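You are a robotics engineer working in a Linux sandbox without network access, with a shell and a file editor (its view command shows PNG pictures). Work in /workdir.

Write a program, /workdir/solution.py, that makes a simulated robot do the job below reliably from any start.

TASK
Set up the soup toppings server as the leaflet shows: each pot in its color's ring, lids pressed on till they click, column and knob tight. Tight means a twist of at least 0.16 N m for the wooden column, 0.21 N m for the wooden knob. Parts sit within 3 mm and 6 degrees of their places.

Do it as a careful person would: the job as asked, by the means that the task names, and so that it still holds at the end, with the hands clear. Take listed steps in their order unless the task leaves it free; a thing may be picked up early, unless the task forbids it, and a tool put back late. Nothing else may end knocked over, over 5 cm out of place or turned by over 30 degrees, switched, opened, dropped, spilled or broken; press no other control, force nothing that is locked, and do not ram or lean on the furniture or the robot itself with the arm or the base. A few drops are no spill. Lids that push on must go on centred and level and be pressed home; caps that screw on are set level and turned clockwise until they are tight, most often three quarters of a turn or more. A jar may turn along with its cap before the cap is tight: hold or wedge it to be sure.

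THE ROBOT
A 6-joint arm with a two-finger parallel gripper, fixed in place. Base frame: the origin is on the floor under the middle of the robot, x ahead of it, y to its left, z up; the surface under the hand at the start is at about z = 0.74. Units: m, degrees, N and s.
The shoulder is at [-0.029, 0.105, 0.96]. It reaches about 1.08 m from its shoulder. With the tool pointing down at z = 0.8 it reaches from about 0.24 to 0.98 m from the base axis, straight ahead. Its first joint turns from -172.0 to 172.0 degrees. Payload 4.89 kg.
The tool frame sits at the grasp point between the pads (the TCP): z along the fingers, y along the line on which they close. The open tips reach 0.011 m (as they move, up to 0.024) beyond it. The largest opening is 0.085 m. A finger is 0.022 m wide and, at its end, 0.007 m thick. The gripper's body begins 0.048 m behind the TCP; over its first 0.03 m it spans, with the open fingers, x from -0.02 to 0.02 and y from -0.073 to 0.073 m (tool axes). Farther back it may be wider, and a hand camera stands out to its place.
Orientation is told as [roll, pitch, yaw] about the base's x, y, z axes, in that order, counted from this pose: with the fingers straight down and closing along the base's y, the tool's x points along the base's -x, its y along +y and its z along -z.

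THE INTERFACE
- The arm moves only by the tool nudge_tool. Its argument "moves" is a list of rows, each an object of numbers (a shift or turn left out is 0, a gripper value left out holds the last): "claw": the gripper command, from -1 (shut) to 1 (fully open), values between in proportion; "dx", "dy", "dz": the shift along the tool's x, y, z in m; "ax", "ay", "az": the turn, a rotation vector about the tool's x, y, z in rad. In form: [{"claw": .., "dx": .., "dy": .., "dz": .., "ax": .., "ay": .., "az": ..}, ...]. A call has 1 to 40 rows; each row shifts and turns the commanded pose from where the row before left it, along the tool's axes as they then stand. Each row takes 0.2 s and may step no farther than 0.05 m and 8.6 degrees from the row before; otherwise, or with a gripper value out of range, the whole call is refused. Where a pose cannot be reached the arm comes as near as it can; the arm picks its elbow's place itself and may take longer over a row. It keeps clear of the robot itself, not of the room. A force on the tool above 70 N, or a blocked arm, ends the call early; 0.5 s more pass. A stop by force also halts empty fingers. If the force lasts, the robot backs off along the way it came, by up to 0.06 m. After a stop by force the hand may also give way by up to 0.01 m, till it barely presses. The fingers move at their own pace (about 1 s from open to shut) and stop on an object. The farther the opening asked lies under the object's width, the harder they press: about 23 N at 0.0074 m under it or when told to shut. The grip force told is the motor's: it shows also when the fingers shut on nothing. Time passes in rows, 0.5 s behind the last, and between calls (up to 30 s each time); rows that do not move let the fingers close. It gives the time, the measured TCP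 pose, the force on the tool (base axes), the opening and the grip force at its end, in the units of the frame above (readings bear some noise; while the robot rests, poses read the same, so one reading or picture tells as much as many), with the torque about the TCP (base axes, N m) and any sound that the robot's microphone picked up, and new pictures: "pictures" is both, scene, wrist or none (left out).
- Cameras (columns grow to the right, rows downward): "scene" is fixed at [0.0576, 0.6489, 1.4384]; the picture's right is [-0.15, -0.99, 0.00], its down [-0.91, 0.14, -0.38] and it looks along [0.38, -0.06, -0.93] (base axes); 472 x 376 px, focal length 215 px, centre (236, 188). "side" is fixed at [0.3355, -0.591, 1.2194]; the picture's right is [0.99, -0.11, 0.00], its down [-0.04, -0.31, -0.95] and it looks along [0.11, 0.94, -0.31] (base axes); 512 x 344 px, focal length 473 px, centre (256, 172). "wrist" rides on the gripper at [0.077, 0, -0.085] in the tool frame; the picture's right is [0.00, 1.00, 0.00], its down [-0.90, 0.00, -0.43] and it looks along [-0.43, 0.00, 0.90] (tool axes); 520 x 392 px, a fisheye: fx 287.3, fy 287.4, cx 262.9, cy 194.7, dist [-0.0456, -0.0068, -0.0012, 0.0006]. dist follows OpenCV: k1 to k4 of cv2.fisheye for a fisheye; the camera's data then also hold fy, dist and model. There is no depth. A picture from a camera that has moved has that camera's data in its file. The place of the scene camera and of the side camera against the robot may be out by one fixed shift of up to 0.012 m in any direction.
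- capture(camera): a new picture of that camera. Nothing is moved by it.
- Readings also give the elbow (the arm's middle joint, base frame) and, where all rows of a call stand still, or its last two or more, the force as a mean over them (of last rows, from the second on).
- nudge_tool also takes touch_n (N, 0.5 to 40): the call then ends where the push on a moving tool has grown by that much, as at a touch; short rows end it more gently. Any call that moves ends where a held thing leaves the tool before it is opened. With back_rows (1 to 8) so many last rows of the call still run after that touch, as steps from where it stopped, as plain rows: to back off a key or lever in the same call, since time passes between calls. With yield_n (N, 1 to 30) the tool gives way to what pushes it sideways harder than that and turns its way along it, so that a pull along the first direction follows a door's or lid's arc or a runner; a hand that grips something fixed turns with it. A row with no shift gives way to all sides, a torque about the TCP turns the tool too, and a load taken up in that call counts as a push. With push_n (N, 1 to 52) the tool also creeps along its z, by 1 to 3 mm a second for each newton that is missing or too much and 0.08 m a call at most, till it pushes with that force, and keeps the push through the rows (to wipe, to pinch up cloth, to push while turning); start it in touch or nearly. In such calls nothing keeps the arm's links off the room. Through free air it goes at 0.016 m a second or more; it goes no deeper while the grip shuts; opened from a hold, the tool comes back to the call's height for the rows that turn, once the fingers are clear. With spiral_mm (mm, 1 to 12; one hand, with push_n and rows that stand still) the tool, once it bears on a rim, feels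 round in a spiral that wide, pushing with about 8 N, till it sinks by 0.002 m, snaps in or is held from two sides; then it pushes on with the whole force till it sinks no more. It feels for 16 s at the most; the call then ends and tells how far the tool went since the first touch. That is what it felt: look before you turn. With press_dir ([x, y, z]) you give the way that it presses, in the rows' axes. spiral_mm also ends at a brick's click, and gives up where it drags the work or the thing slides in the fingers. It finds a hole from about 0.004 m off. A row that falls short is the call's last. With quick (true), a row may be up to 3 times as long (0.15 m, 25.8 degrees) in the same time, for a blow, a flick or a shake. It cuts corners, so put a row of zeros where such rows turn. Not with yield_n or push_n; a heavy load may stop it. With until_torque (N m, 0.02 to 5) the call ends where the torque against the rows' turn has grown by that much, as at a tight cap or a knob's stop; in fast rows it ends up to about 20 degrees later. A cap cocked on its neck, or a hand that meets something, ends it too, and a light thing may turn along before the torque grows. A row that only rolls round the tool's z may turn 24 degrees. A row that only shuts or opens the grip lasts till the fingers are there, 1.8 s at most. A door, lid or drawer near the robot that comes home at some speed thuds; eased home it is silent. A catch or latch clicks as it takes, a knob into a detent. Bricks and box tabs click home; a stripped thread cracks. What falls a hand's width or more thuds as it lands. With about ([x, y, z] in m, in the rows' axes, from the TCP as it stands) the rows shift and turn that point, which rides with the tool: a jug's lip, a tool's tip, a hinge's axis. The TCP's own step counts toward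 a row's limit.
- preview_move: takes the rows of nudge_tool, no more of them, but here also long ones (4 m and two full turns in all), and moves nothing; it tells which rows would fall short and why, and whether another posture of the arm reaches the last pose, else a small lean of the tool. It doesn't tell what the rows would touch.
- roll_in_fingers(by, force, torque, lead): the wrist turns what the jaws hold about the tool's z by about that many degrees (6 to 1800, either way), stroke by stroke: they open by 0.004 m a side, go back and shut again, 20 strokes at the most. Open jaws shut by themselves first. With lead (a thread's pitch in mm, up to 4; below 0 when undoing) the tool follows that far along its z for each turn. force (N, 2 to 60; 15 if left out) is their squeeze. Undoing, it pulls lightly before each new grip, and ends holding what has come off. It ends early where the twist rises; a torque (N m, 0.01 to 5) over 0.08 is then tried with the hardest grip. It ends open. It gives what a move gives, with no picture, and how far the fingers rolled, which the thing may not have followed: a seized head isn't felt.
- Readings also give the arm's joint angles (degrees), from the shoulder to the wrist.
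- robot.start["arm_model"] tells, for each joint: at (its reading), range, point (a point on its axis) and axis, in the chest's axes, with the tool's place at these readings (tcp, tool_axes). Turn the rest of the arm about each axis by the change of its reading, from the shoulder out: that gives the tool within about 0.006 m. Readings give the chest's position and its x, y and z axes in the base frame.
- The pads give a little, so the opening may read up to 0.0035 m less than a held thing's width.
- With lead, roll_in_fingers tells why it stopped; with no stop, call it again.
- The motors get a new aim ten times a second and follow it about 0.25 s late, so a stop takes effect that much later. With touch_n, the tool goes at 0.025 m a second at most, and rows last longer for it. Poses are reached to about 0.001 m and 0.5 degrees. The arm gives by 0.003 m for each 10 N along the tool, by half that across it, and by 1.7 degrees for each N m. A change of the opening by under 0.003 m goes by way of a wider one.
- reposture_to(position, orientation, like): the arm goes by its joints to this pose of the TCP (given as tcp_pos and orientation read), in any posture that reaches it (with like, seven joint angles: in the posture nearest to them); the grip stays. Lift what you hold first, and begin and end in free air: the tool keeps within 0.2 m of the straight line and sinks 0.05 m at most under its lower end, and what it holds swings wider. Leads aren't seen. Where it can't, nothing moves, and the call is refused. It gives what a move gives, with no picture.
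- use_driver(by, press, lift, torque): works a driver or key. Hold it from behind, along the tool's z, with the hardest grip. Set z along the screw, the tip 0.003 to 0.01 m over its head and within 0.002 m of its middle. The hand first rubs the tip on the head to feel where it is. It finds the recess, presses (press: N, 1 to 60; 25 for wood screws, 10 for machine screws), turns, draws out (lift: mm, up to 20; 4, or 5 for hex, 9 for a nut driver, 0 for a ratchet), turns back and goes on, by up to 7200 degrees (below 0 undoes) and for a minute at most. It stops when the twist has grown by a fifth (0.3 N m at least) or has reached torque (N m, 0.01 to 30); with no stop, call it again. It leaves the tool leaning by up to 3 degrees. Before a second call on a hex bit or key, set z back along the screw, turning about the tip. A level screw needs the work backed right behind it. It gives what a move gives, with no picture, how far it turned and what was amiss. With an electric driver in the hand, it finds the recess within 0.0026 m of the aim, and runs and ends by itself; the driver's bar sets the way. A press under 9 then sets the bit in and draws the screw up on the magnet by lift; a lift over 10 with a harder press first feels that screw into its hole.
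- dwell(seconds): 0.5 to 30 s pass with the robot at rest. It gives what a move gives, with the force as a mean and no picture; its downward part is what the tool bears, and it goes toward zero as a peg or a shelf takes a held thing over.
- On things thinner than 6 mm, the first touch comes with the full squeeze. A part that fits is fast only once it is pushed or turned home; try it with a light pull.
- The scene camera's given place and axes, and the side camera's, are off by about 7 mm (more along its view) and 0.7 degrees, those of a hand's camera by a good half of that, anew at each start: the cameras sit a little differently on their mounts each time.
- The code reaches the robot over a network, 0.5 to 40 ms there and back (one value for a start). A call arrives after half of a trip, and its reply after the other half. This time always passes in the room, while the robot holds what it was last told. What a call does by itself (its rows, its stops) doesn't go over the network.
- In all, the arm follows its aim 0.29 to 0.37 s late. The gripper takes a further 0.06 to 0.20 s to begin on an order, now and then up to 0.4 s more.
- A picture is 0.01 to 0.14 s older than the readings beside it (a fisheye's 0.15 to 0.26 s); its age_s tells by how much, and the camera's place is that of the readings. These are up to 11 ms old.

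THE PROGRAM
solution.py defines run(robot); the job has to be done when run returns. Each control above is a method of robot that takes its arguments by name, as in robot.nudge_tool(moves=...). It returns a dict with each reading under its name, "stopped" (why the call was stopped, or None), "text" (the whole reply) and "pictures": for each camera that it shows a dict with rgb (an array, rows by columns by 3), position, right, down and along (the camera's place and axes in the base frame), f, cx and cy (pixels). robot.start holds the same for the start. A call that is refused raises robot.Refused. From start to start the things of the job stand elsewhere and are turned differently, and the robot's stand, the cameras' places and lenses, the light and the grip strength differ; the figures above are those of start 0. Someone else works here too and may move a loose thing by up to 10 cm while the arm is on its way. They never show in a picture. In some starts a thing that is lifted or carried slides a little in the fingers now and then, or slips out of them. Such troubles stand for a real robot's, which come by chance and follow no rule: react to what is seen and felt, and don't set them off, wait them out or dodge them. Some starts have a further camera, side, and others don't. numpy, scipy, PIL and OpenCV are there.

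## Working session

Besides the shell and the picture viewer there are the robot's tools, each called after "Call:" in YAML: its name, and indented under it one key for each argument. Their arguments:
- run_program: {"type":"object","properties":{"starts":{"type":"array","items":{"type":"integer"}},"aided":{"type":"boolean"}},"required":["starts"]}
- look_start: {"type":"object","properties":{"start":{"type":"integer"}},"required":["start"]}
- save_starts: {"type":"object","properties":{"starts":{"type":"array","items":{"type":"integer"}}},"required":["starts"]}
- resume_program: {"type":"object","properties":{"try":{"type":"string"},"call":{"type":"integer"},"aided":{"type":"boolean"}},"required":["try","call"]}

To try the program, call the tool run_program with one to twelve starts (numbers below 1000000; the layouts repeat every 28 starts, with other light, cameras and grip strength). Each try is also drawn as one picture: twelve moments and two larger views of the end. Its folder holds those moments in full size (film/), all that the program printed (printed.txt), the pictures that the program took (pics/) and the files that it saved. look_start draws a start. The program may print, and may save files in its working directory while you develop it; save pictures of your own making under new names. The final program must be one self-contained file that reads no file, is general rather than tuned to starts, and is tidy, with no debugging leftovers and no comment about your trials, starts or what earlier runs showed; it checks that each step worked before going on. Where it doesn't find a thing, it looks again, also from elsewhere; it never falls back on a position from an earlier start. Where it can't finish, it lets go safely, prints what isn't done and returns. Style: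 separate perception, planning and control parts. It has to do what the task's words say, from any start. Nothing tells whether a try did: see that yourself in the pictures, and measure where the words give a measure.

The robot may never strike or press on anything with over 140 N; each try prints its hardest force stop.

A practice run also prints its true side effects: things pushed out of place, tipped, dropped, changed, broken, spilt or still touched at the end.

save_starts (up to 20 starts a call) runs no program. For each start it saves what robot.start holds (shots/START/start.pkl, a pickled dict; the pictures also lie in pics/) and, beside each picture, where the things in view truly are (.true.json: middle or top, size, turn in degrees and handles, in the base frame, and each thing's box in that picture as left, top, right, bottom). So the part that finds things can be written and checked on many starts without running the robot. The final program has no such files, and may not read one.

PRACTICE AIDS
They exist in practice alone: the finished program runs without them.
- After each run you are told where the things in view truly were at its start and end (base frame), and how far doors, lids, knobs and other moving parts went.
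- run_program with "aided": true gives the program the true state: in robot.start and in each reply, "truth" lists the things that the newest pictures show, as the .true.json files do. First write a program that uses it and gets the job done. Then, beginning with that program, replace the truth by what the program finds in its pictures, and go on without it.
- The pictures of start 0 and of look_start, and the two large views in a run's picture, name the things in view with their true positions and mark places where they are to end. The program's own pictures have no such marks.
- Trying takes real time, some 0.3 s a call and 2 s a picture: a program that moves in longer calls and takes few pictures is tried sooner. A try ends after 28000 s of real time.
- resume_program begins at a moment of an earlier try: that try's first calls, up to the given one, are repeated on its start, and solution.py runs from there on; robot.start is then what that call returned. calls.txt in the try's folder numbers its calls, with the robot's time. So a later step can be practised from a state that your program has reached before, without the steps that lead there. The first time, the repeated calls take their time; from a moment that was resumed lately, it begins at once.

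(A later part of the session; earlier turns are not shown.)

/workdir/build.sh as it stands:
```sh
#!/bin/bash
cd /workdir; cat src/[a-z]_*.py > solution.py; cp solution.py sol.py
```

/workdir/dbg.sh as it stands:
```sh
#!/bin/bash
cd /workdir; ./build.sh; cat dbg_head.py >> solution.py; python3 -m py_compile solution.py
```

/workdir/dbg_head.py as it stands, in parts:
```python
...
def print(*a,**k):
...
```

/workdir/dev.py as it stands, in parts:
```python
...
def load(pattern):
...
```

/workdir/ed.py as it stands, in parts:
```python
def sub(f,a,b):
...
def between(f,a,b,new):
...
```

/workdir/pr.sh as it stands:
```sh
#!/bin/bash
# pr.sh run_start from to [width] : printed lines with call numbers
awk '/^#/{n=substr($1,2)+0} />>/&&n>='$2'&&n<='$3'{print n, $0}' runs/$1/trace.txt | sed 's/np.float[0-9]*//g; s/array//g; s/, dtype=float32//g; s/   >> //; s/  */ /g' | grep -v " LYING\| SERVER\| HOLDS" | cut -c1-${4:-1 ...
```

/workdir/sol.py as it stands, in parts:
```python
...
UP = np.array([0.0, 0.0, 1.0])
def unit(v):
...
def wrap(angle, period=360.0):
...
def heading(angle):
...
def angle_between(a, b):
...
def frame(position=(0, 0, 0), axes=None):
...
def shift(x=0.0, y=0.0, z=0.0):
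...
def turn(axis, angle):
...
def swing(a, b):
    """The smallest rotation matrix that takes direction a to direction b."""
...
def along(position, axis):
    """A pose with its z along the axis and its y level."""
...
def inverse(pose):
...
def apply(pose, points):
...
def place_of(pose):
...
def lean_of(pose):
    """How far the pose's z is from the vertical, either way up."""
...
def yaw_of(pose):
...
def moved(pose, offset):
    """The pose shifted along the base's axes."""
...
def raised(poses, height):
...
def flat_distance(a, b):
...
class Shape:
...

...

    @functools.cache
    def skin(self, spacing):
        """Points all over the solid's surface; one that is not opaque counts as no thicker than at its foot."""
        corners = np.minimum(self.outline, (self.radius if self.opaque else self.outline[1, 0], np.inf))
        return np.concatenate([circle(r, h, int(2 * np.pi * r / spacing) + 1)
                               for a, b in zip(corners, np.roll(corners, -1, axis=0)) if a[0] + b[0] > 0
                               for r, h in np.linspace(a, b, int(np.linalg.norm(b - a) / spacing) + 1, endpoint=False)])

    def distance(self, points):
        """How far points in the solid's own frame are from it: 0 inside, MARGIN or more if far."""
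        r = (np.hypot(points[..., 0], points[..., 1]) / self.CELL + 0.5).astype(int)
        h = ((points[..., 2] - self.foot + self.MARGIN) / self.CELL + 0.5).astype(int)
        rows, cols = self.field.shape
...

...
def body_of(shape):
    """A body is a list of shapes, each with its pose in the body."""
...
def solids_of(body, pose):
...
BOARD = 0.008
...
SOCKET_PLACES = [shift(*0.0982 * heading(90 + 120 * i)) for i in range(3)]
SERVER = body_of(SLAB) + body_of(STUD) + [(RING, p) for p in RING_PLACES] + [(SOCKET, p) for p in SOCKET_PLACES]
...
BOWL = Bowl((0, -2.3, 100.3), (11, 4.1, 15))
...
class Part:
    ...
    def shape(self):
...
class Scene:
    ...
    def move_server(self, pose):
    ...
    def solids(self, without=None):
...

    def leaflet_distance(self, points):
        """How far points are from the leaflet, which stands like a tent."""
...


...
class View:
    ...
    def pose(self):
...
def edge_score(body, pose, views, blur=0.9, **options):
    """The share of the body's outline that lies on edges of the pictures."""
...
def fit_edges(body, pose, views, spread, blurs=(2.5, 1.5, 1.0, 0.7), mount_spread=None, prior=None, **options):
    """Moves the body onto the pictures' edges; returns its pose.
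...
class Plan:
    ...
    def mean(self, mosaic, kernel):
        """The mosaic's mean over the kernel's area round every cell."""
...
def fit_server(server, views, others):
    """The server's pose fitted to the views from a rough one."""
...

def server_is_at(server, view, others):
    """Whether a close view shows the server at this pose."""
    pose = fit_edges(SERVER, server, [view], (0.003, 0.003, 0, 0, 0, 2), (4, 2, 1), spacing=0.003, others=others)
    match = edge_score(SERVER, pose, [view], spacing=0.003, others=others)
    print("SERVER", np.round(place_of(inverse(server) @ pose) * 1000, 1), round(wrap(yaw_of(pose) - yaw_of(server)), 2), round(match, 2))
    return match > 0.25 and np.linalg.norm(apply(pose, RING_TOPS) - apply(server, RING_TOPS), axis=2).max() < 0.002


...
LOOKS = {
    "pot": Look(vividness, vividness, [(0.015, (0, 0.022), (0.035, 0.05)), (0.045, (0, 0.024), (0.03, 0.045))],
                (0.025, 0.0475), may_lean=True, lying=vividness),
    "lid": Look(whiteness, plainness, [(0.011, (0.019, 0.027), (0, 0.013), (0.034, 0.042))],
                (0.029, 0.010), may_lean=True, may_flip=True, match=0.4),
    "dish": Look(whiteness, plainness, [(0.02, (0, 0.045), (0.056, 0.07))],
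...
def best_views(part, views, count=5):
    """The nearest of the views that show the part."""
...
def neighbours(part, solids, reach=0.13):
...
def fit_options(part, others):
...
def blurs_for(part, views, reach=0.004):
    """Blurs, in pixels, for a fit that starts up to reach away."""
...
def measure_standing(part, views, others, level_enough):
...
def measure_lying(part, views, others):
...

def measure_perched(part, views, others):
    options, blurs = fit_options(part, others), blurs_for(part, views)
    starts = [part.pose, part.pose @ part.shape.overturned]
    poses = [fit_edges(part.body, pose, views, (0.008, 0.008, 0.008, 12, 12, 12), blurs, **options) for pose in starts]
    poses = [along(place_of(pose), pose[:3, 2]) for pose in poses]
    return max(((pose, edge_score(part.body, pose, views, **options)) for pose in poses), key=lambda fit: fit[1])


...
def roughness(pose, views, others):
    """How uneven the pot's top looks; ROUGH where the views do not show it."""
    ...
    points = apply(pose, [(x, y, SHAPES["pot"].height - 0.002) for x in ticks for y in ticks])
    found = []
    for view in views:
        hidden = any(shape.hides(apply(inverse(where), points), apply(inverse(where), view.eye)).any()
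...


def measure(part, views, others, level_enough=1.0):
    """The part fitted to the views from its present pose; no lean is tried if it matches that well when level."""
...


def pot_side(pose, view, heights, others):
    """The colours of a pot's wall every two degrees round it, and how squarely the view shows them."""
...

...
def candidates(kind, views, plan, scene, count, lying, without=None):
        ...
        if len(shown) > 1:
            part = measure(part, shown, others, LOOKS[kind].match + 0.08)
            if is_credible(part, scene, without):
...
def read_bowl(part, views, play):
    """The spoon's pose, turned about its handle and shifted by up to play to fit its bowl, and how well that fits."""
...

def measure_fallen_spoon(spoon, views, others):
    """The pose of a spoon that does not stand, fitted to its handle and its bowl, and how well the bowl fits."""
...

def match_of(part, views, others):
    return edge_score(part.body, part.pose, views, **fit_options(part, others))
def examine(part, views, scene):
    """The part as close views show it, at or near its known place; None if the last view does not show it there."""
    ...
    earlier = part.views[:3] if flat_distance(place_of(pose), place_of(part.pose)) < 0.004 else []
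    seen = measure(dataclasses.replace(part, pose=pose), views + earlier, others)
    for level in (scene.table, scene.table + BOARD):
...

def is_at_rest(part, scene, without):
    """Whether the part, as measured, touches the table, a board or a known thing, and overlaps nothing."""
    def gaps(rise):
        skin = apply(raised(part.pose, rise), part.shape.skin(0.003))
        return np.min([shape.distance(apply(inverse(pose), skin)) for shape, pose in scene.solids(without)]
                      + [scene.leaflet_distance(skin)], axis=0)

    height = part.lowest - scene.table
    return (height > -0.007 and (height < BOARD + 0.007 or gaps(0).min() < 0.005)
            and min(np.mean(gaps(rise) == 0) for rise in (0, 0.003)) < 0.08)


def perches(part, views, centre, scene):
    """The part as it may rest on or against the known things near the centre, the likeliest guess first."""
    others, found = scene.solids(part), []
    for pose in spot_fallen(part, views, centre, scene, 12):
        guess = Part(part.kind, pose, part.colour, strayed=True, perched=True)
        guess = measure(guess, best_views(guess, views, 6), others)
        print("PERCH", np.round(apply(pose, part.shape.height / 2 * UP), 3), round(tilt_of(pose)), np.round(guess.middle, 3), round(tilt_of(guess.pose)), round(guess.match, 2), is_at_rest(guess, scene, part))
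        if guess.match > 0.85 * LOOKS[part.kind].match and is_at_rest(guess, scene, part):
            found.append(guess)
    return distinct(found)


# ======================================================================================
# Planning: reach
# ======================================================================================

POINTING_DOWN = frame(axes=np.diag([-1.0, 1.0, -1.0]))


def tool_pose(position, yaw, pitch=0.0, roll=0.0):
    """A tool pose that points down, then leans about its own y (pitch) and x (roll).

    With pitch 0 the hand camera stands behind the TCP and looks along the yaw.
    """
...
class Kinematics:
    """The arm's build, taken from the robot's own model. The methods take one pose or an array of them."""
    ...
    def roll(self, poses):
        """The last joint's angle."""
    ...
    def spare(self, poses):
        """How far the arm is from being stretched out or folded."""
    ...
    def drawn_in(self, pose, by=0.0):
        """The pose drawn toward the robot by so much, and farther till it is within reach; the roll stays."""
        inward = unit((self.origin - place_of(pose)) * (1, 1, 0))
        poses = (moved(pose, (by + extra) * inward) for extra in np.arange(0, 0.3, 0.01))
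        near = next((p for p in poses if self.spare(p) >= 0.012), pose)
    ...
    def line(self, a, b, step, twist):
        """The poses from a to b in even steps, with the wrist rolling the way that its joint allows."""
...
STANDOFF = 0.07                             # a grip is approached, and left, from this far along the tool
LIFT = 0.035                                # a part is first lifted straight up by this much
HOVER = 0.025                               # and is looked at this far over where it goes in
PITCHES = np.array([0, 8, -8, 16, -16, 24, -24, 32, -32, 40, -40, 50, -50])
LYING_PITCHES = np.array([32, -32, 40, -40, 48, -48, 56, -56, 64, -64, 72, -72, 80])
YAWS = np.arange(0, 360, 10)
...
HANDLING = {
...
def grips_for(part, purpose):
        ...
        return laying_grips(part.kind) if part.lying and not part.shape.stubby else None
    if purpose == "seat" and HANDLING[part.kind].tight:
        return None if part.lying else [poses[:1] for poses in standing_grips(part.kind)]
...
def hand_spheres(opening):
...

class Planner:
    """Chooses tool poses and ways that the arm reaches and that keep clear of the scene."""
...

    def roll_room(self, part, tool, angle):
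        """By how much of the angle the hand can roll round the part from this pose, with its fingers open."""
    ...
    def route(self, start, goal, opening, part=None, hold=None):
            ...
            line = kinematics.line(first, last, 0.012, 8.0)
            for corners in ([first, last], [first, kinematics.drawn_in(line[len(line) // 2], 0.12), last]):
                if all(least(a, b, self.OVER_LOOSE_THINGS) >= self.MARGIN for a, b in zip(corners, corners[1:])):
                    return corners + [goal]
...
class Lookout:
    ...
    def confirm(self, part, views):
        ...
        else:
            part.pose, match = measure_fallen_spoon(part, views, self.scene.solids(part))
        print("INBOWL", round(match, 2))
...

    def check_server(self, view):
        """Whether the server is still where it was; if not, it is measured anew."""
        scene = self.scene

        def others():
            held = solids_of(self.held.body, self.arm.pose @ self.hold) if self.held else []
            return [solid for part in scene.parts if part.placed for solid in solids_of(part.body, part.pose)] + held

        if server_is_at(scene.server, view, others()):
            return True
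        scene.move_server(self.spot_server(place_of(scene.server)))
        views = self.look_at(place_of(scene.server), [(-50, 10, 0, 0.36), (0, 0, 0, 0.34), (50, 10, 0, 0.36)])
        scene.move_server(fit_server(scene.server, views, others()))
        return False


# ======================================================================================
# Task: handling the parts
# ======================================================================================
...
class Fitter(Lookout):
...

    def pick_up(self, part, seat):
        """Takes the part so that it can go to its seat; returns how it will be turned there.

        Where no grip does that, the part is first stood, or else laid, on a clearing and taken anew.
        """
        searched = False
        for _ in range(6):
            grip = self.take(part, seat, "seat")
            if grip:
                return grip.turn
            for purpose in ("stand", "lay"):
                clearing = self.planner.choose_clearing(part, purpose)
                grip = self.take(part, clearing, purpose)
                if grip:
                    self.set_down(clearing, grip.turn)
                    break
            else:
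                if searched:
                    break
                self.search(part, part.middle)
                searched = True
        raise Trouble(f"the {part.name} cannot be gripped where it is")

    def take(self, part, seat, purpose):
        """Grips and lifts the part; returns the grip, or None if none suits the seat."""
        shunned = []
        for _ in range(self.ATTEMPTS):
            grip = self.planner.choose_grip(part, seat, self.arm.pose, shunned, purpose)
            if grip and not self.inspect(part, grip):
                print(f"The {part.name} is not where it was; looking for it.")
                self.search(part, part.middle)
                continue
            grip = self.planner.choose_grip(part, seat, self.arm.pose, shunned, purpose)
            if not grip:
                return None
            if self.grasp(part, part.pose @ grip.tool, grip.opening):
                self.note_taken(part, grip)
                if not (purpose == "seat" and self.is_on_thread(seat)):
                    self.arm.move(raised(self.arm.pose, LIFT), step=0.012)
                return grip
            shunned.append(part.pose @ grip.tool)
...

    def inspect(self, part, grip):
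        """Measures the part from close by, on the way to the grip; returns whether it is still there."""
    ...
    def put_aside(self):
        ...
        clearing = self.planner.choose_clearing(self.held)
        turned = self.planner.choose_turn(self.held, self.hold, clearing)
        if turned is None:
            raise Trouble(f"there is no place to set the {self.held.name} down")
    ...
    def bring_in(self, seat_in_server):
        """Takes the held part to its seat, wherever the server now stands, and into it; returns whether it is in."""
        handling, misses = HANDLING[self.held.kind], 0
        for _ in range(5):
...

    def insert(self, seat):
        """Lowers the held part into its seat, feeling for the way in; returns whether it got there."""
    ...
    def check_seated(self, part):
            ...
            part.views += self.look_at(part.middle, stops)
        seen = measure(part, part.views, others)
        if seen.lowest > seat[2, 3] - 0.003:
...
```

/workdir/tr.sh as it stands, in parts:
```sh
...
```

View /workdir/v/v1.png

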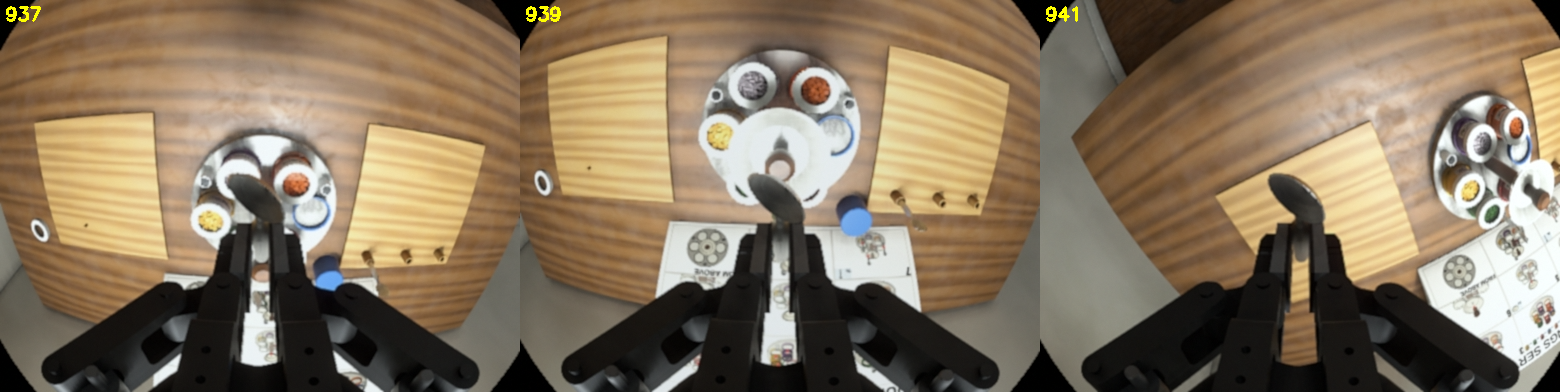

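```bash
cd /workdir; cat > t_r1.py <<'E'
from dev import *
part,views,scene=load('runs/021_start19/d0727_examine.pkl')
st=pickle.load(open('shots/19/start.pkl','rb'))
kin=Kinematics(st); pl=Planner(kin,scene)
p=min(scene.parts,key=lambda q:np.abs(q.pose-part.pose).sum())
seen=examine(p,views,scene); p.pose,_=measure_fallen_spoon(seen,views,scene.solids(p))
start=views[-1].tool
for sock in SOCKET_PLACES:
    seat=scene.server@sock
    g=pl.choose_grip(p,seat,start)
    if g is None: continue
    goal=p.pose@g.tool@shift(z=-STANDOFF)
    print(g.cost,'roll',kin.roll(start),kin.roll(goal),'goal z',goal[:3,2],place_of(goal))
    r=pl.route(start,goal,0.085)
    print('route',None if r is None else [place_of(x) for x in r])
    print('ends',pl.clearance([start,goal],0.085),pl.clearance([start,goal],0.032))
    if r is None:
        for height in max(start[2, 3], goal[2, 3]) + np.arange(0, 0.36, 0.04):
            first, last = (kin.drawn_in(raised(pose, height - pose[2, 3])) for pose in (start, goal))
            def least(a,b,floor=0):
                poses=kin.line(a,b,0.012,8.0)
                return round(kin.spare(poses).min(),4),round(pl.clearance(poses,0.085,None,None,floor).min(),4)
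            print(round(height,3),least(start,first),least(first,last,0.045),least(last,goal))
E
python3 t_r1.py
```

```text
21.39812731561461 roll -17.567123129352435 -142.1483072700151 goal z [ 0.8216 -0.1875 -0.5384] [0.365  0.2333 0.8011]
route None
ends [0.0355 0.0348] [0.0355 0.0332]
0.842 (np.float64(0.064), np.float64(0.0355)) (np.float64(-0.0133), np.float64(0.0179)) (np.float64(-0.0008), np.float64(0.0346))
0.882 (np.float64(0.064), np.float64(0.0355)) (np.float64(-0.0124), np.float64(0.0355)) (np.float64(-0.0077), np.float64(0.0345))
0.922 (np.float64(0.064), np.float64(0.0355)) (np.float64(-0.0069), np.float64(0.0356)) (np.float64(-0.0082), np.float64(0.0345))
0.962 (np.float64(0.064), np.float64(0.0355)) (np.float64(0.0028), np.float64(0.0356)) (np.float64(-0.0082), np.float64(0.0345))
1.002 (np.float64(0.064), np.float64(0.0355)) (np.float64(0.0192), np.float64(0.0357)) (np.float64(-0.0082), np.float64(0.0345))
1.042 (np.float64(0.064), np.float64(0.0355)) (np.float64(0.0411), np.float64(0.0357)) (np.float64(-0.0082), np.float64(0.0345))
1.082 (np.float64(0.064), np.float64(0.0355)) (np.float64(0.0672), np.float64(0.2579)) (np.float64(-0.0082), np.float64(0.0345))
1.122 (np.float64(0.064), np.float64(0.0355)) (np.float64(0.0965), np.float64(0.2979)) (np.float64(-0.0082), np.float64(0.0345))
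1.162 (np.float64(0.064), np.float64(0.0355)) (np.float64(0.128), np.float64(0.3379)) (np.float64(-0.0082), np.float64(0.0345))
18.582443789289783 roll -17.567123129352435 -142.1483072700151 goal z [ 0.8216 -0.1875 -0.5384] [0.365  0.2333 0.8011]
route None
ends [0.0355 0.0348] [0.0355 0.0332]
0.842 (np.float64(0.064), np.float64(0.0355)) (np.float64(-0.0133), np.float64(0.0179)) (np.float64(-0.0008), np.float64(0.0346))
0.882 (np.float64(0.064), np.float64(0.0355)) (np.float64(-0.0124), np.float64(0.0355)) (np.float64(-0.0077), np.float64(0.0345))
0.922 (np.float64(0.064), np.float64(0.0355)) (np.float64(-0.0069), np.float64(0.0356)) (np.float64(-0.0082), np.float64(0.0345))
0.962 (np.float64(0.064), np.float64(0.0355)) (np.float64(0.0028), np.float64(0.0356)) (np.float64(-0.0082), np.float64(0.0345))
1.002 (np.float64(0.064), np.float64(0.0355)) (np.float64(0.0192), np.float64(0.0357)) (np.float64(-0.0082), np.float64(0.0345))
1.042 (np.float64(0.064), np.float64(0.0355)) (np.float64(0.0411), np.float64(0.0357)) (np.float64(-0.0082), np.float64(0.0345))
1.082 (np.float64(0.064), np.float64(0.0355)) (np.float64(0.0672), np.float64(0.2579)) (np.float64(-0.0082), np.float64(0.0345))
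1.122 (np.float64(0.064), np.float64(0.0355)) (np.float64(0.0965), np.float64(0.2979)) (np.float64(-0.0082), np.float64(0.0345))
1.162 (np.float64(0.064), np.float64(0.0355)) (np.float64(0.128), np.float64(0.3379)) (np.float64(-0.0082), np.float64(0.0345))
```

```bash
cd /workdir; ./pr.sh 021_start13 520 775 | grep -v "PERCH \|SEATED"; ./tr.sh 021_start13 556 570 170 | grep -v ">>"
```

```text
523 Dropped lid 12/19 r=0.11
523 The lid slipped out of the fingers; looking for it.
537 WHERE lid []
537 PERCHES lid ['[0.494 0.297 0.766] t116 m0.54']
543 EXAMINE lid [0.4955 0.2929 0.7681] [-3.8 6.5 -1.7] P t64 m0.47
543 GRIP lid seat cost 8.1 pitch 32 open 0.073 turn 140
549 EXAMINE lid [0.4918 0.2994 0.7664] [-0.1 -0.1 -0. ] P t64 m0.46
549 GRIP lid seat cost 8.1 pitch 32 open 0.073 turn 140
557 HOLD lid [-0.1 0. 0. ] 0.0
642 HOLD lid [-0.1 0. 0. ] 0.0
721 The lid does not go in; taking it anew.
721 Gave up: there is no place to set the lid down
725 GRIP lid seat cost 3.3 pitch 8 open 0.073 turn -140
729 EXAMINE lid [0.946 0.2236 0.7408] [ 0.4 0.7 -0.7] t0 m0.79
729 GRIP lid seat cost 3.3 pitch 8 open 0.073 turn -140
737 Dropped lid 15/21 r=0.08
737 The lid slipped out of the fingers; looking for it.
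751 WHERE lid ['[0.547 0.336 0.751] t180 m0.57']
755 EXAMINE lid [0.5471 0.3358 0.756 ] [ 3.8 -2.3 7. ] t153 m0.72
755 GRIP lid seat None
755 GRIP lid seat None
755 GRIP lid stand None
755 GRIP lid stand None
755 GRIP lid lay None
755 GRIP lid lay None
767 WHERE lid ['[0.547 0.335 0.751] t0 m0.53']
771 EXAMINE lid [0.5471 0.3354 0.7462] [ 3.6 -1.7 15.9] t152 m0.79
771 GRIP lid seat None
771 GRIP lid seat None
771 GRIP lid stand None
771 GRIP lid stand None
771 GRIP lid lay None
771 GRIP lid lay None
771 Gave up: the lid cannot be gripped where it is
772 Done: lids.
772 GRIP column seat cost 0.5 pitch 0 open 0.038 turn -100
#556 look_from>travel [0.4262,0.4818,0.8531] [-0.4,32.1,169.2] F[-0.3,-0.3,-0.4] T[-0.01,0.04,-0.01] w0.0587 
#557 hover>look_from>view [0.4263,0.4819,0.8533] [-0.4,32.1,169.1] F[-0.24,0.06,-0.17] T[-0.01,0.04,0.03] w0.0587 PIC 
#558 aim_at>settle touch_n=5 [0.4263,0.4822,0.8303] [0.2,32.2,169.4] F[-0.5,-0.4,0.6] T[0.04,0.02,-0.02] w0.0587 
#559 bring_in>insert>force seconds=0.8 [0.4263,0.4823,0.8304] [0.2,32.2,169.4] F[0.19,-0.25,0.43] T[0.03,-0.01,0.0] w0.0587 
#560 insert>sink>slide touch_n=3.0 [0.4267,0.4826,0.8302] [0.2,32.2,169.4] F[-0.4,-0.1,1.0] T[0.01,-0.02,0.03] w0.0587 row 3: touch 
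#561 aim_at>settle touch_n=5 [0.4283,0.4816,0.8308] [0.4,31.7,170.0] F[0.6,0.0,0.1] T[-0.03,0.01,-0.01] w0.0587 
#562 aim_at>settle>slide touch_n=5 [0.4283,0.4816,0.8308] [0.4,31.8,170.0] F[0.2,0.1,-0.5] T[0.0,0.03,-0.02] w0.0587 
#563 aim_at>settle>slide touch_n=5 [0.4266,0.4823,0.8307] [0.4,31.8,170.0] F[0.2,-0.1,0.1] T[0.01,0.0,-0.03] w0.0587 
#564 aim_at>settle>slide touch_n=5 [0.4268,0.4822,0.8316] [0.4,31.7,170.0] F[0.6,0.2,0.3] T[-0.03,-0.02,-0.02] w0.0587 
#565 aim_at>settle>slide touch_n=5 [0.4268,0.4822,0.8316] [0.4,31.8,170.0] F[0.2,0.3,-0.2] T[0.0,-0.01,-0.03] w0.0587 
#566 aim_at>settle>slide touch_n=5 [0.4268,0.4822,0.8316] [0.4,31.8,170.0] F[-0.1,0.2,0.3] T[0.01,0.01,-0.01] w0.0587 
#567 aim_at>settle>slide touch_n=5 [0.4276,0.4826,0.8308] [0.4,31.8,170.0] F[-0.2,0.3,0.7] T[-0.02,-0.01,0.0] w0.0587 
#568 bring_in>insert>force seconds=0.8 [0.4276,0.4826,0.8307] [0.4,31.8,170.0] F[-0.15,0.33,-0.06] T[-0.02,0.03,0.01] w0.0587 
#569 insert>sink>slide touch_n=3.0 [0.4279,0.4829,0.8303] [0.0,32.0,169.8] F[-0.4,0.1,1.2] T[0.0,-0.01,-0.03] w0.0587 row 3: touch 
#570 aim_at>settle touch_n=5 [0.4251,0.4813,0.8303] [0.0,32.0,169.3] F[-0.5,-0.2,0.5] T[0.04,0.01,0.01] w0.0587 
```

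```bash
cd /workdir; python3 pc.py 021_start13 539 541 543 547 549 557; python3 - <<'E'
import pickle,glob
d=pickle.load(open('runs/021_start13/d0537_where_lid.pkl','rb'))
print([t for t in d[4].values() if 'lid' in t['name'] and abs(t['centre'][0]-0.494)<0.02 and abs(t['centre'][1]-0.297)<0.02])
E
```

```text
[{'name': 'pot lid', 'centre': [0.493, 0.296, 0.768], 'size': [0.059, 0.059, 0.012], 'yaw': 28.0, 'tilt': 117, 'foot_top_z': [0.739, 0.797]}]
```

View /workdir/v/v1.png

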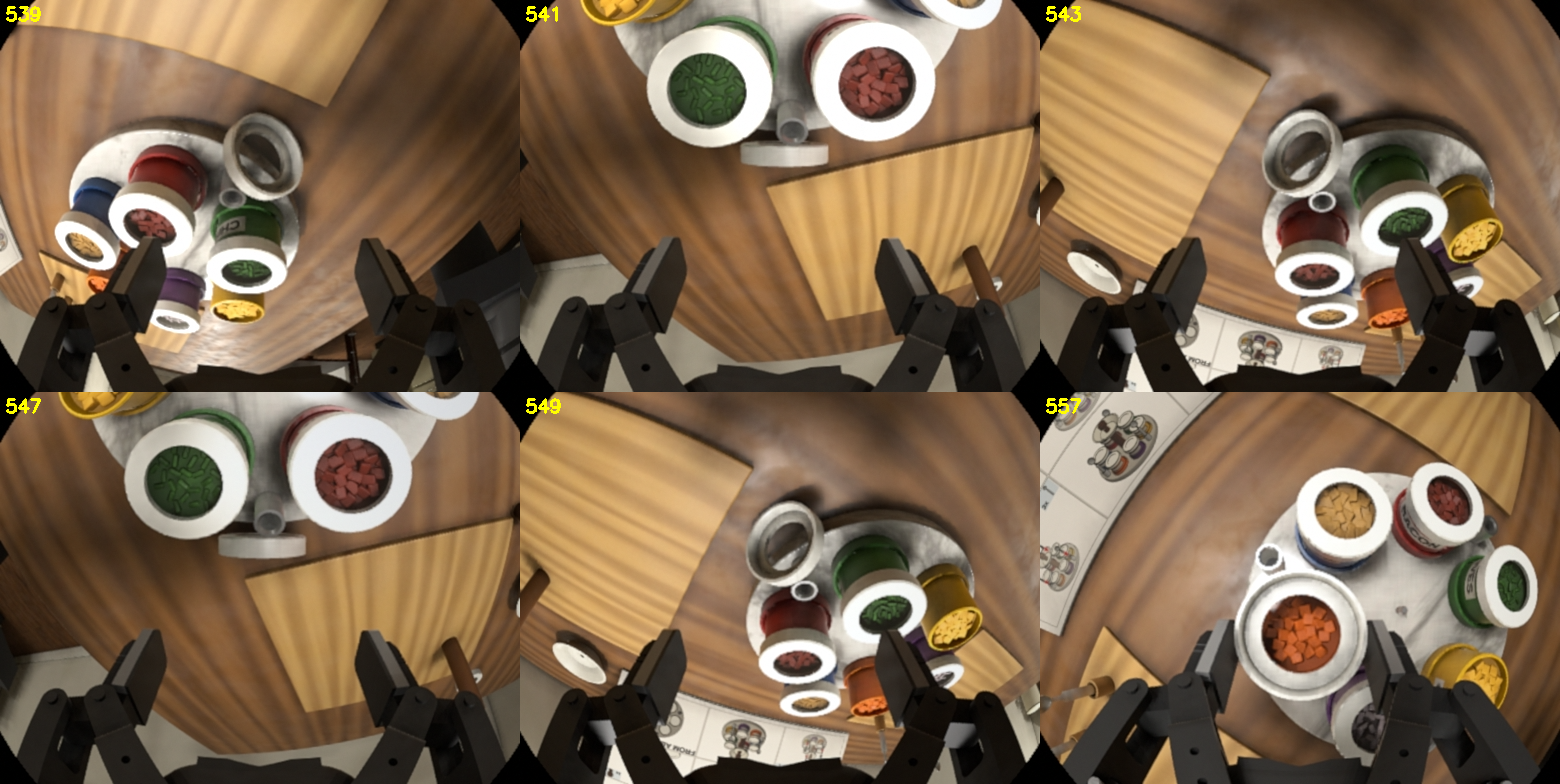

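```bash
cd /workdir; cp -r src src_bak21; cat ed.py; python3 - <<'E'
from ed import *
# --- scene distance
sub('c_','''    def leaflet_distance(self, points):''','''    def distance(self, points, without=None):
        """How far points are from the nearest known thing."""
        gaps = [shape.distance(apply(inverse(pose), points)) for shape, pose in self.solids(without)]
        return np.min(gaps + [self.leaflet_distance(points)], axis=0)

    def leaflet_distance(self, points):''')
sub('f_','''        skin = apply(raised(part.pose, rise), part.shape.skin(0.003))
        return np.min([shape.distance(apply(inverse(pose), skin)) for shape, pose in scene.solids(without)]
                      + [scene.leaflet_distance(skin)], axis=0)
''','''        return scene.distance(apply(raised(part.pose, rise), part.shape.skin(0.003)), without)
''')
# --- flips must rest
sub('e_','''def measure_perched(part, views, others):
    options, blurs = fit_options(part, others), blurs_for(part, views)
    starts = [part.pose, part.pose @ part.shape.overturned]
    poses = [fit_edges(part.body, pose, views, (0.008, 0.008, 0.008, 12, 12, 12), blurs, **options) for pose in starts]
    poses = [along(place_of(pose), pose[:3, 2]) for pose in poses]
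    return max(((pose, edge_score(part.body, pose, views, **options)) for pose in poses), key=lambda fit: fit[1])
''','''def measure_perched(part, views, others):
    options, blurs = fit_options(part, others), blurs_for(part, views)
    pose = fit_edges(part.body, part.pose, views, (0.008, 0.008, 0.008, 12, 12, 12), blurs, **options)
    pose = along(place_of(pose), pose[:3, 2])
    return pose, edge_score(part.body, pose, views, **options)
''')
between('e_','def measure(part, views, others, level_enough=1.0):','def pot_side','''def is_at_rest(part, scene, without):
    """Whether the part, as measured, touches the table, a board or a known thing, and overlaps nothing."""
    def gaps(rise):
        return scene.distance(apply(raised(part.pose, rise), part.shape.skin(0.003)), without)

    height = part.lowest - scene.table
    return (height > -0.007 and (height < BOARD + 0.007 or gaps(0).min() < 0.005)
            and min(np.mean(gaps(rise) == 0) for rise in (0, 0.003)) < 0.08)


def measure(part, views, scene, without, level_enough=1.0):
    """The part fitted to the views from its present pose; no lean is tried if it matches that well when level.

    without is the scene's own record of the part, if it has one.
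    """
    others, fits = scene.solids(without), []
    either_way = part.perched or (part.strayed and LOOKS[part.kind].may_flip and not part.lying)
    for start in (part.pose, part.pose @ part.shape.overturned)[:1 + either_way]:
        guess = dataclasses.replace(part, pose=start, views=views)
        if part.perched:
            guess.pose, guess.match = measure_perched(guess, views, others)
        elif part.lying:
            guess.pose, guess.match = measure_lying(guess, views, others)
        else:
            guess.pose, guess.match = measure_standing(guess, views, others, level_enough)
        fits.append(guess)
    best = max(fits, key=lambda fit: fit.match + 0.02 * fit.pose[2, 2] + 0.2 * is_at_rest(fit, scene, without))
    if part.strayed and part.kind == "pot":
        # Toppings show at a pot's open end, while its bottom is plain.
        ends = best.pose, best.pose @ part.shape.overturned
        best.pose = max(ends, key=lambda pose: roughness(pose, views, neighbours(part, others)))
    return best


''')
between('f_','def is_at_rest','def perches','')
sub('e_','part = measure(part, shown, others, LOOKS[kind].match + 0.08)','part = measure(part, shown, scene, without, LOOKS[kind].match + 0.08)')
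sub('e_','seen = measure(dataclasses.replace(part, pose=pose), views + earlier, others)','seen = measure(dataclasses.replace(part, pose=pose), views + earlier, scene, part)')
sub('f_','''    others, found = scene.solids(part), []
''','''    found = []
''')
sub('f_','guess = measure(guess, best_views(guess, views, 6), others)','guess = measure(guess, best_views(guess, views, 6), scene, part)')
sub('m_','seen = measure(part, part.views, others)','seen = measure(part, part.views, self.scene, part)')
# --- level spoons
between('e_','def measure_fallen_spoon','def match_of','''def measure_fallen_spoon(spoon, views, scene):
    """The pose of a spoon that does not stand, fitted to its handle and its bowl, and how well the bowl fits."""
    body, options = body_of(spoon.shape) + body_of(BOWL), fit_options(spoon, scene.solids(spoon))
    pose, match = read_bowl(spoon, views, play=0.004)
    pose = fit_edges(body, pose, views, (0.002, 0.002, 0.003, 4, 4, 4), (2, 1.2, 0.8),
                     prior=spoon.pose @ turn("z", yaw_of(inverse(spoon.pose) @ pose)), **options)
    middle, axis = apply(pose, spoon.shape.height / 2 * UP), pose[:3, 2]
    afloat = wrap(middle[2] - scene.table - spoon.shape.outline[1, 0], BOARD)
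    # Shiny metal tells its slant badly, but its height tells whether it lies flat.
    if lean_of(pose) > 84 and abs(afloat) < 0.0024 and middle[2] < scene.table + 2 * BOARD:
        flat = frame(middle - afloat * UP, swing(axis, axis * (1, 1, 0)) @ pose[:3, :3])
        pose = fit_edges(body, flat @ shift(z=-spoon.shape.height / 2), views, (0.002, 0.002, 0, 0, 0, 3),
                         (2, 1.2, 0.8), **options)
    level = along(place_of(pose), pose[:3, 2])
    return level @ turn("z", round(yaw_of(inverse(level) @ pose), -1)), match


''')
sub('k_','measure_fallen_spoon(part, views, self.scene.solids(part))','measure_fallen_spoon(part, views, self.scene)')
sub('h_','''    if purpose == "seat" and HANDLING[part.kind].tight:''','''    if part.kind == "spoon" and 60 < lean_of(part.pose) < 89.5:
        return None    # its slant is not known well enough to hit a socket
    if purpose == "seat" and HANDLING[part.kind].tight:''')
# --- reach
sub('g_','''        """The pose drawn toward the robot by so much, and farther till it is within reach; the roll stays."""
        inward = unit((self.origin - place_of(pose)) * (1, 1, 0))
        poses = (moved(pose, (by + extra) * inward) for extra in np.arange(0, 0.3, 0.01))''','''        """The pose drawn toward the robot by so much, and then in or out till it is within reach; the roll stays."""
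        inward = unit((self.origin - place_of(pose)) * (1, 1, 0))
        poses = (moved(pose, (by + extra / 100) * inward) for extra in sorted(range(-20, 30), key=abs))''')
sub('h_','''            for corners in ([first, last], [first, kinematics.drawn_in(line[len(line) // 2], 0.12), last]):
''','''            for bend in (0, 0.12, -0.12):
                corners = [first, kinematics.drawn_in(line[len(line) // 2], bend), last] if bend else [first, last]
''')
# --- server check
between('k_','    def check_server',None,'''    def check_server(self, view):
        """Whether the view shows the server where it was; if not, it is measured anew from several sides."""
        scene = self.scene

        def others():
            return [solid for part in scene.parts if part.placed for solid in solids_of(part.body, part.pose)]

        if server_is_at(scene.server, [view], others() + solids_of(self.held.body, self.arm.pose @ self.hold)):
            return True
        for spot in (lambda _: scene.server, self.spot_server):
            scene.move_server(spot(place_of(scene.server)))
            views = self.look_at(place_of(scene.server), [(yaw, 5, 0, 0.34) for yaw in (-100, -35, 35, 100)])
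            pose = fit_server(scene.server, views, others())
            if server_is_at(pose, views, others()):
                scene.move_server(pose)
                return False
        raise Trouble("the server is not to be seen")
''')
sub('e_','''def server_is_at(server, view, others):
    """Whether a close view shows the server at this pose."""
    pose = fit_edges(SERVER, server, [view], (0.003, 0.003, 0, 0, 0, 2), (4, 2, 1), spacing=0.003, others=others)
    match = edge_score(SERVER, pose, [view], spacing=0.003, others=others)''','''def server_is_at(server, views, others):
    """Whether the views show the server at this pose."""
    pose = fit_edges(SERVER, server, views, (0.003, 0.003, 0, 0, 0, 1), (4, 2, 1), spacing=0.003, others=others)
    match = edge_score(SERVER, pose, views, spacing=0.003, others=others)''')
sub('e_','axis=2).max() < 0.002','axis=2).max() < 0.003')
between('m_','        handling, misses = HANDLING[self.held.kind], 0','    def insert(','''        height = HANDLING[self.held.kind].entry + HOVER
        for _ in range(2):
            if not self.check_server(self.hover(self.scene.server @ seat_in_server, height)):
                self.hover(self.scene.server @ seat_in_server, height)
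            if self.insert(self.scene.server @ seat_in_server):
                return True
            self.arm.move(raised(self.arm.pose, HOVER), step=0.012)
        return False

''')
# --- put aside
sub('m_','''        turned = self.planner.choose_turn(self.held, self.hold, clearing)
''','''        turned = self.planner.choose_turn(self.held, self.hold, raised(clearing, 0.01))
''')
# --- drag
sub('h_','''    def roll_room(self''','''    def choose_drag(self, part, futile):
        """A tool pose with the shut fingertips on the part's middle, and the way along which they can draw it
        into the open; or None. futile are the ways that have not moved it."""
        skin, shares = apply(part.pose, part.shape.skin(0.004)), np.linspace(0, 1, 5)
        top = skin[np.linalg.norm((skin - part.middle)[:, :2], axis=1) < 0.01, 2].max(initial=part.lowest)
        tools = moved_all(fingertip_touches(), (*part.middle[:2], top + 0.002))

        def cost(way):
            gaps = self.scene.distance(skin + shares[:, None, None] * way, part)
            far = abs(flat_distance(part.middle + way, self.kinematics.origin) - 0.58)
            tried = sum(angle_between(way, other) < 50 for other in futile)
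            return 300 * np.mean(gaps == 0) - 300 * np.minimum(gaps.min(axis=1), 0.04).mean() + 30 * far + 20 * tried

        options = []
        for way in sorted((DRAG * heading(yaw) for yaw in YAWS[::2]), key=cost)[:4]:
            costs = [self._costs(moved_all(tools, share * way), np.ones(len(tools), bool), part, (0, 0), LIFT)
                     for share in shares[::2]]
            costs = np.max(costs, axis=0) + np.abs(self.kinematics.roll(tools)) / 300
            options.append((costs.min() + cost(way), tools[np.argmin(costs)], way))
        best, tool, way = min(options, key=lambda option: option[0])
        return (tool, way) if np.isfinite(best) else None

    def roll_room(self''')
sub('h_','moved_all(fingertip_touches(), (*part.middle[:2], top + 0.002))','shift(*part.middle[:2], top + 0.002) @ fingertip_touches()')
sub('h_','moved_all(tools, share * way)','frame(share * way) @ tools')
sub('h_','''class Planner:''','''@functools.cache
def fingertip_touches():
    """Tool poses, upright or leaning, at which the lowest edge of the shut fingertips lies at the origin."""
    poses = []
    for pitch, roll in ((0, 0), (20, 0), (-20, 0), (40, 0), (-40, 0), (0, 20), (0, -20), (0, 35), (0, -35)):
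        pose = tool_pose((0, 0, 0), 0, pitch, roll)
        hand = apply(pose, hand_spheres(0)[:, :3])
        poses.append(moved(pose, -hand[hand[:, 2] < hand[:, 2].min() + 0.001].mean(axis=0)))
    return (TURNS[::2] @ np.array(poses)[:, None]).reshape(-1, 4, 4)


class Planner:''')
sub('h_','''PITCHES = np.array([0, 8''','''DRAG = 0.06                                 # a part that is hemmed in is drawn this far into the open
PITCHES = np.array([0, 8''')
between('m_','    def pick_up(self','    def inspect(','''    def pick_up(self, part, seat):
        """Takes the part so that it can go to its seat; returns how it will be turned there.

        Where no grip does that, the part is first stood or laid on a clearing, or else drawn into the open.
        """
        searched, futile = False, []
        for _ in range(8):
            shunned = []
            grip = self.take(part, seat, "seat", shunned)
            if grip:
                return grip.turn
            if not self.move_to_clearing(part, shunned):
                if searched and not self.drag(part, futile):
                    break
                self.search(part, part.middle)
                searched = True
        raise Trouble(f"the {part.name} cannot be gripped where it is")

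    def move_to_clearing(self, part, shunned):
        """Stands the part on a clearing, or else lays it there; returns whether it could be gripped for that."""
        for purpose in ("stand", "lay"):
            clearing = self.planner.choose_clearing(part, purpose)
            grip = self.take(part, clearing, purpose, shunned)
            if grip:
                self.set_down(clearing, grip.turn)
                return True
        return False

    def drag(self, part, futile):
        """Draws the part along under the shut fingertips; returns whether there was a way to."""
        arm, plan = self.arm, None if part.in_holder else self.planner.choose_drag(part, futile)
        if plan is None:
            return False
        tool, way = plan
        futile.append(way)
        self.travel(tool @ shift(z=-STANDOFF), 0.0)
        if not arm.move(raised(tool, 0.008), step=0.005, touch_n=3):
            arm.slide(-(tool[2, 3] - self.scene.table) * UP, touch_n=2)
        arm.slide(way, step=0.004, push_n=3, press_dir=list(-arm.pose[2, :3]), touch_n=10)
        arm.slide(0.004 * UP)
        self.withdraw()
        part.pose = moved(part.pose, way)
        return True

    def take(self, part, seat, purpose, shunned):
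        """Grips and lifts the part; returns the grip, or None if none suits the seat or gets a hold.

        The tool poses at which the fingers get no hold are added to shunned.
        """
        misses = 0
        for _ in range(self.ATTEMPTS):
            grip = self.planner.choose_grip(part, seat, self.arm.pose, shunned, purpose)
            if grip and not self.inspect(part, grip):
                print(f"The {part.name} is not where it was; looking for it.")
                self.search(part, part.middle)
                continue
            grip = self.planner.choose_grip(part, seat, self.arm.pose, shunned, purpose)
            if not grip:
                break
            if self.grasp(part, part.pose @ grip.tool, grip.opening):
                self.note_taken(part, grip)
                if not (purpose == "seat" and self.is_on_thread(seat)):
                    self.arm.move(raised(self.arm.pose, LIFT), step=0.012)
                return grip
            shunned.append(part.pose @ grip.tool)
            misses += 1
            if misses == 2:
                break
        return None

''')
E
./build.sh; grep -n "def move(" -A3 sol.py | head
```

```text
def sub(f,a,b):
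    f='src/'+[x for x in __import__('os').listdir('src') if x.startswith(f)][0]
    s=open(f).read(); assert s.count(a)==1,(f,a,s.count(a)); open(f,'w').write(s.replace(a,b))
def between(f,a,b,new):
    f='src/'+[x for x in __import__('os').listdir('src') if x.startswith(f)][0]
    s=open(f).read(); assert s.count(a)==1,(f,a,s.count(a)); i=s.index(a); j=s.index(b,i+1) if b else len(s); open(f,'w').write(s[:i]+new+s[j:])
1919:    def move(self, *targets, step=0.045, twist=8.0, opening=None, rest=1, **options):
1920-        """Goes from the measured pose through the targets, pausing at each."""
1921-        rows = []
1922-        for start, target in zip((self.pose, *targets), targets):
```

```bash
cd /workdir; cat > variant2.py <<'E'

RNG=np.random.default_rng(int(time.time()*1000)%100000)
_touches=fingertip_touches()
def _steps(self):
    def go():
        global fingertip_touches
        todo=[self.scene.loose('spoon')[0],self.scene.loose('spoon')[1],self.scene.loose('knob')[0],self.scene.loose('lid')[0],self.scene.loose('pot')[0],self.scene.loose('dish')[0]]
        for part in todo:
            try:
                seat=self.scene.server@(SOCKET_PLACES[0] if part.kind=='spoon' else RING_PLACES[0])
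                self.pick_up(part,seat)
                out=heading(self.bearing_of(place_of(self.scene.server))+180+RNG.uniform(-50,50))
                spot=place_of(self.scene.server)+out*(0.118+part.shape.radius*(0.6 if part.kind in('lid','dish') else 1)+0.04*(part.kind=='spoon'))
                pose=self.arm.pose@self.hold
                pose=frame((*spot[:2],self.scene.table+0.03),pose[:3,:3])
                if part.kind in('pot','knob'): pose=frame((*spot[:2],self.scene.table+0.04))@turn('z',bearing(out))@turn('x',40)@turn('z',-bearing(out))@frame(axes=pose[:3,:3])
                self.travel(pose@inverse(self.hold))
                self.find_dropped(part,seat)
                for k in range(4 if part.kind=='spoon' else 2):
                    lean=int(RNG.integers(9)); 
                    fingertip_touches=lambda:_touches[18*lean:18*lean+18]
                    before=part.middle; ax=part.pose[:3,2]; t0=tilt_of(part.pose)
                    futile=[heading(RNG.uniform(0,360)) for _ in range(2*k)]
                    if not self.drag(part,futile): print('no drag',part.kind,lean); continue
                    tool=self.arm.pose; way=unit(futile[-1])
                    self.search(part,part.middle); d=(part.middle-before)*1000
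                    print(f'drag {part.kind} t{t0:.0f}>{tilt_of(part.pose):.0f} lean{lean} axis/way {abs(wrap(bearing(ax)-bearing(way),180)):.0f} axis/y {abs(wrap(bearing(ax)-bearing(tool[:3,1]),180)):.0f} moved {d@way:.0f} {d@np.cross(UP,way):.0f}')
            except Trouble as t:
                print('Gave up',t); self.stand_clear()
    return [_all_steps(self)[0],('go',go)]
_all_steps=Assembly.steps
Assembly.steps=_steps
def _sweeps(self): yield self.sweep(35,0.96)
Lookout.sweeps=_sweeps
def _guesses(self,part,near):
    views=self.look_at(np.r_[near[:2],self.scene.server[2,3]],SEARCH_STOPS[1:5])
    yield from whereabouts(part,views,Plan(near,0.2),self.scene)[:2]
    yield from perches(part,views,near,self.scene)[:3]
Lookout.guesses=_guesses
E
./dbg.sh; cat variant2.py >> solution.py; python3 -m py_compile solution.py
```

```text
(no output)
```

Call:
run_program:
  starts: [7,10]
  aided: true

```text
start 7: the program ran to its end; ended at 1131 s after 456 calls; force stops 0; side effects: none; picture: runs/022_start7/film.png
truly, at the start (base frame, m): marble server middle [0.412, 0.505, 0.765], turned -43.0 degrees; cheese pot middle [0.1, 0.825, 0.769], turned 10.0 degrees; chives pot middle [0.054, 0.701, 0.772], turned -41.0 degrees; bacon pot middle [0.199, 0.424, 0.764], turned 106.0 degrees; croutons pot middle [0.177, 0.709, 0.772], turned -70.0 degrees; carrot pot middle [0.342, 0.891, 0.764], turned 60.0 degrees; onion pot middle [-0.078, 0.681, 0.764], turned 49.0 degrees; topping spoon middle [0.219, 0.863, 0.806], turned -45.0 degrees; topping spoon middle [0.279, 0.803, 0.806], turned -45.0 degrees; topping spoon middle [0.339, 0.743, 0.806], turned -45.0 degrees; cracker dish middle [0.654, 0.456, 0.759], turned -10.0 degrees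; pot lid middle [0.36, 0.25, 0.746], turned -42.0 degrees; pot lid middle [0.685, 0.093, 0.746], turned 102.0 degrees; pot lid middle [0.555, 0.078, 0.746], turned 25.0 degrees; pot lid middle [0.559, 0.345, 0.754], turned -132.0 degrees; pot lid middle [0.314, 0.337, 0.746], turned 63.0 degrees
truly, at the end (base frame, m): marble server middle [0.412, 0.505, 0.765], turned -43.0 degrees; cheese pot middle [0.1, 0.825, 0.769], turned 10.0 degrees; chives pot middle [0.054, 0.701, 0.772], turned -41.0 degrees; bacon pot middle [0.22, 0.523, 0.764], turned 130.0 degrees; croutons pot middle [0.177, 0.709, 0.772], turned -70.0 degrees; carrot pot middle [0.342, 0.891, 0.764], turned 60.0 degrees; onion pot middle [-0.078, 0.681, 0.764], turned 49.0 degrees; topping spoon middle [0.219, 0.863, 0.806], turned -45.0 degrees; topping spoon middle [0.272, 0.342, 0.745], turned 164.0 degrees; topping spoon middle [0.331, 0.291, 0.745], turned -29.0 degrees; cracker dish middle [0.205, 0.391, 0.751], turned -16.0 degrees; pot lid middle [0.36, 0.25, 0.746], turned -42.0 degrees; pot lid middle [0.685, 0.093, 0.746], turned 102.0 degrees; pot lid middle [0.555, 0.078, 0.746], turned 28.0 degrees; pot lid middle [0.559, 0.345, 0.754], turned -132.0 degrees; pot lid middle [0.32, 0.343, 0.746], turned 58.0 degrees
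#68 Gave up the spoon is not to be seen
#115 Gave up the spoon is not to be seen
#163 drag knob t95>96 lean0 axis/way 77 axis/y 26 moved 0 0
#183 drag knob t96>96 lean2 axis/way 77 axis/y 27 moved 0 -0
#329 Gave up the lid cannot be gripped where it is
#374 drag pot t0>0 lean5 axis/way 77 axis/y 86 moved 59 -1
#392 drag pot t0>0 lean3 axis/way 71 axis/y 59 moved 21 -3
#437 drag dish t180>0 lean8 axis/way 38 axis/y 8 moved 36 -2
#455 drag dish t0>0 lean1 axis/way 10 axis/y 80 moved 44 -1
calls 456 pics 134 cpu 317 wall 2018 mem 652

start 10: the program ran to its end; ended at 740 s after 299 calls; force stops 0; side effects: none; picture: runs/022_start10/film.png
truly, at the start (base frame, m): marble server middle [0.417, 0.419, 0.765], turned 52.0 degrees; cheese pot middle [0.138, 0.786, 0.764], turned -165.0 degrees; chives pot middle [0.495, 0.906, 0.764], turned -116.0 degrees; bacon pot middle [0.163, 0.53, 0.764], turned -111.0 degrees; croutons pot middle [0.327, 0.626, 0.772], turned 145.0 degrees; carrot pot middle [0.206, 0.835, 0.764], turned -145.0 degrees; onion pot middle [0.341, 0.943, 0.764], turned 154.0 degrees; topping spoon middle [0.325, 0.827, 0.806], turned -45.0 degrees; topping spoon middle [0.385, 0.767, 0.806], turned -45.0 degrees; topping spoon middle [0.445, 0.707, 0.806], turned -45.0 degrees; cracker dish middle [0.795, 0.085, 0.751], turned -146.0 degrees; pot lid middle [0.532, 0.569, 0.746], turned 174.0 degrees; pot lid middle [0.692, 0.173, 0.754], turned -127.0 degrees; pot lid middle [0.482, 0.215, 0.746], turned 124.0 degrees; pot lid middle [0.682, 0.526, 0.746], turned 127.0 degrees; pot lid middle [0.594, 0.138, 0.746], turned 155.0 degrees
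truly, at the end (base frame, m): marble server middle [0.417, 0.419, 0.765], turned 52.0 degrees; cheese pot middle [0.138, 0.786, 0.764], turned -165.0 degrees; chives pot middle [0.495, 0.906, 0.764], turned -116.0 degrees; bacon pot middle [0.396, 0.267, 0.764], turned -113.0 degrees; croutons pot middle [0.327, 0.626, 0.772], turned 145.0 degrees; carrot pot middle [0.206, 0.835, 0.764], turned -145.0 degrees; onion pot middle [0.341, 0.943, 0.764], turned 154.0 degrees; topping spoon middle [0.279, 0.252, 0.744], turned 100.0 degrees; topping spoon middle [0.385, 0.767, 0.806], turned -45.0 degrees; topping spoon middle [0.394, 0.177, 0.745], turned 169.0 degrees; cracker dish middle [0.795, 0.085, 0.751], turned -146.0 degrees; pot lid middle [0.532, 0.57, 0.746], turned 174.0 degrees; pot lid middle [0.692, 0.173, 0.754], turned -127.0 degrees; pot lid middle [0.482, 0.215, 0.746], turned 124.0 degrees; pot lid middle [0.682, 0.526, 0.746], turned 127.0 degrees; pot lid middle [0.594, 0.138, 0.746], turned 155.0 degrees
#70 Gave up the spoon is not to be seen
#98 Gave up the spoon is not to be seen
#120 Gave up the knob is not to be seen
#264 Gave up the lid cannot be gripped where it is
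#293 Gave up the red pot is not to be seen
#297 Gave up the hand was stopped on its way: stopped in row 4: the arm was blocked (forearm on something outside); the commanded pose is now the measured one
#298 Stopped: the hand was stopped on its way: stopped in row 2: the arm was blocked; the commanded pose is now the measured one. Not done: go.
calls 299 pics 78 cpu 253 wall 1323 mem 657
```

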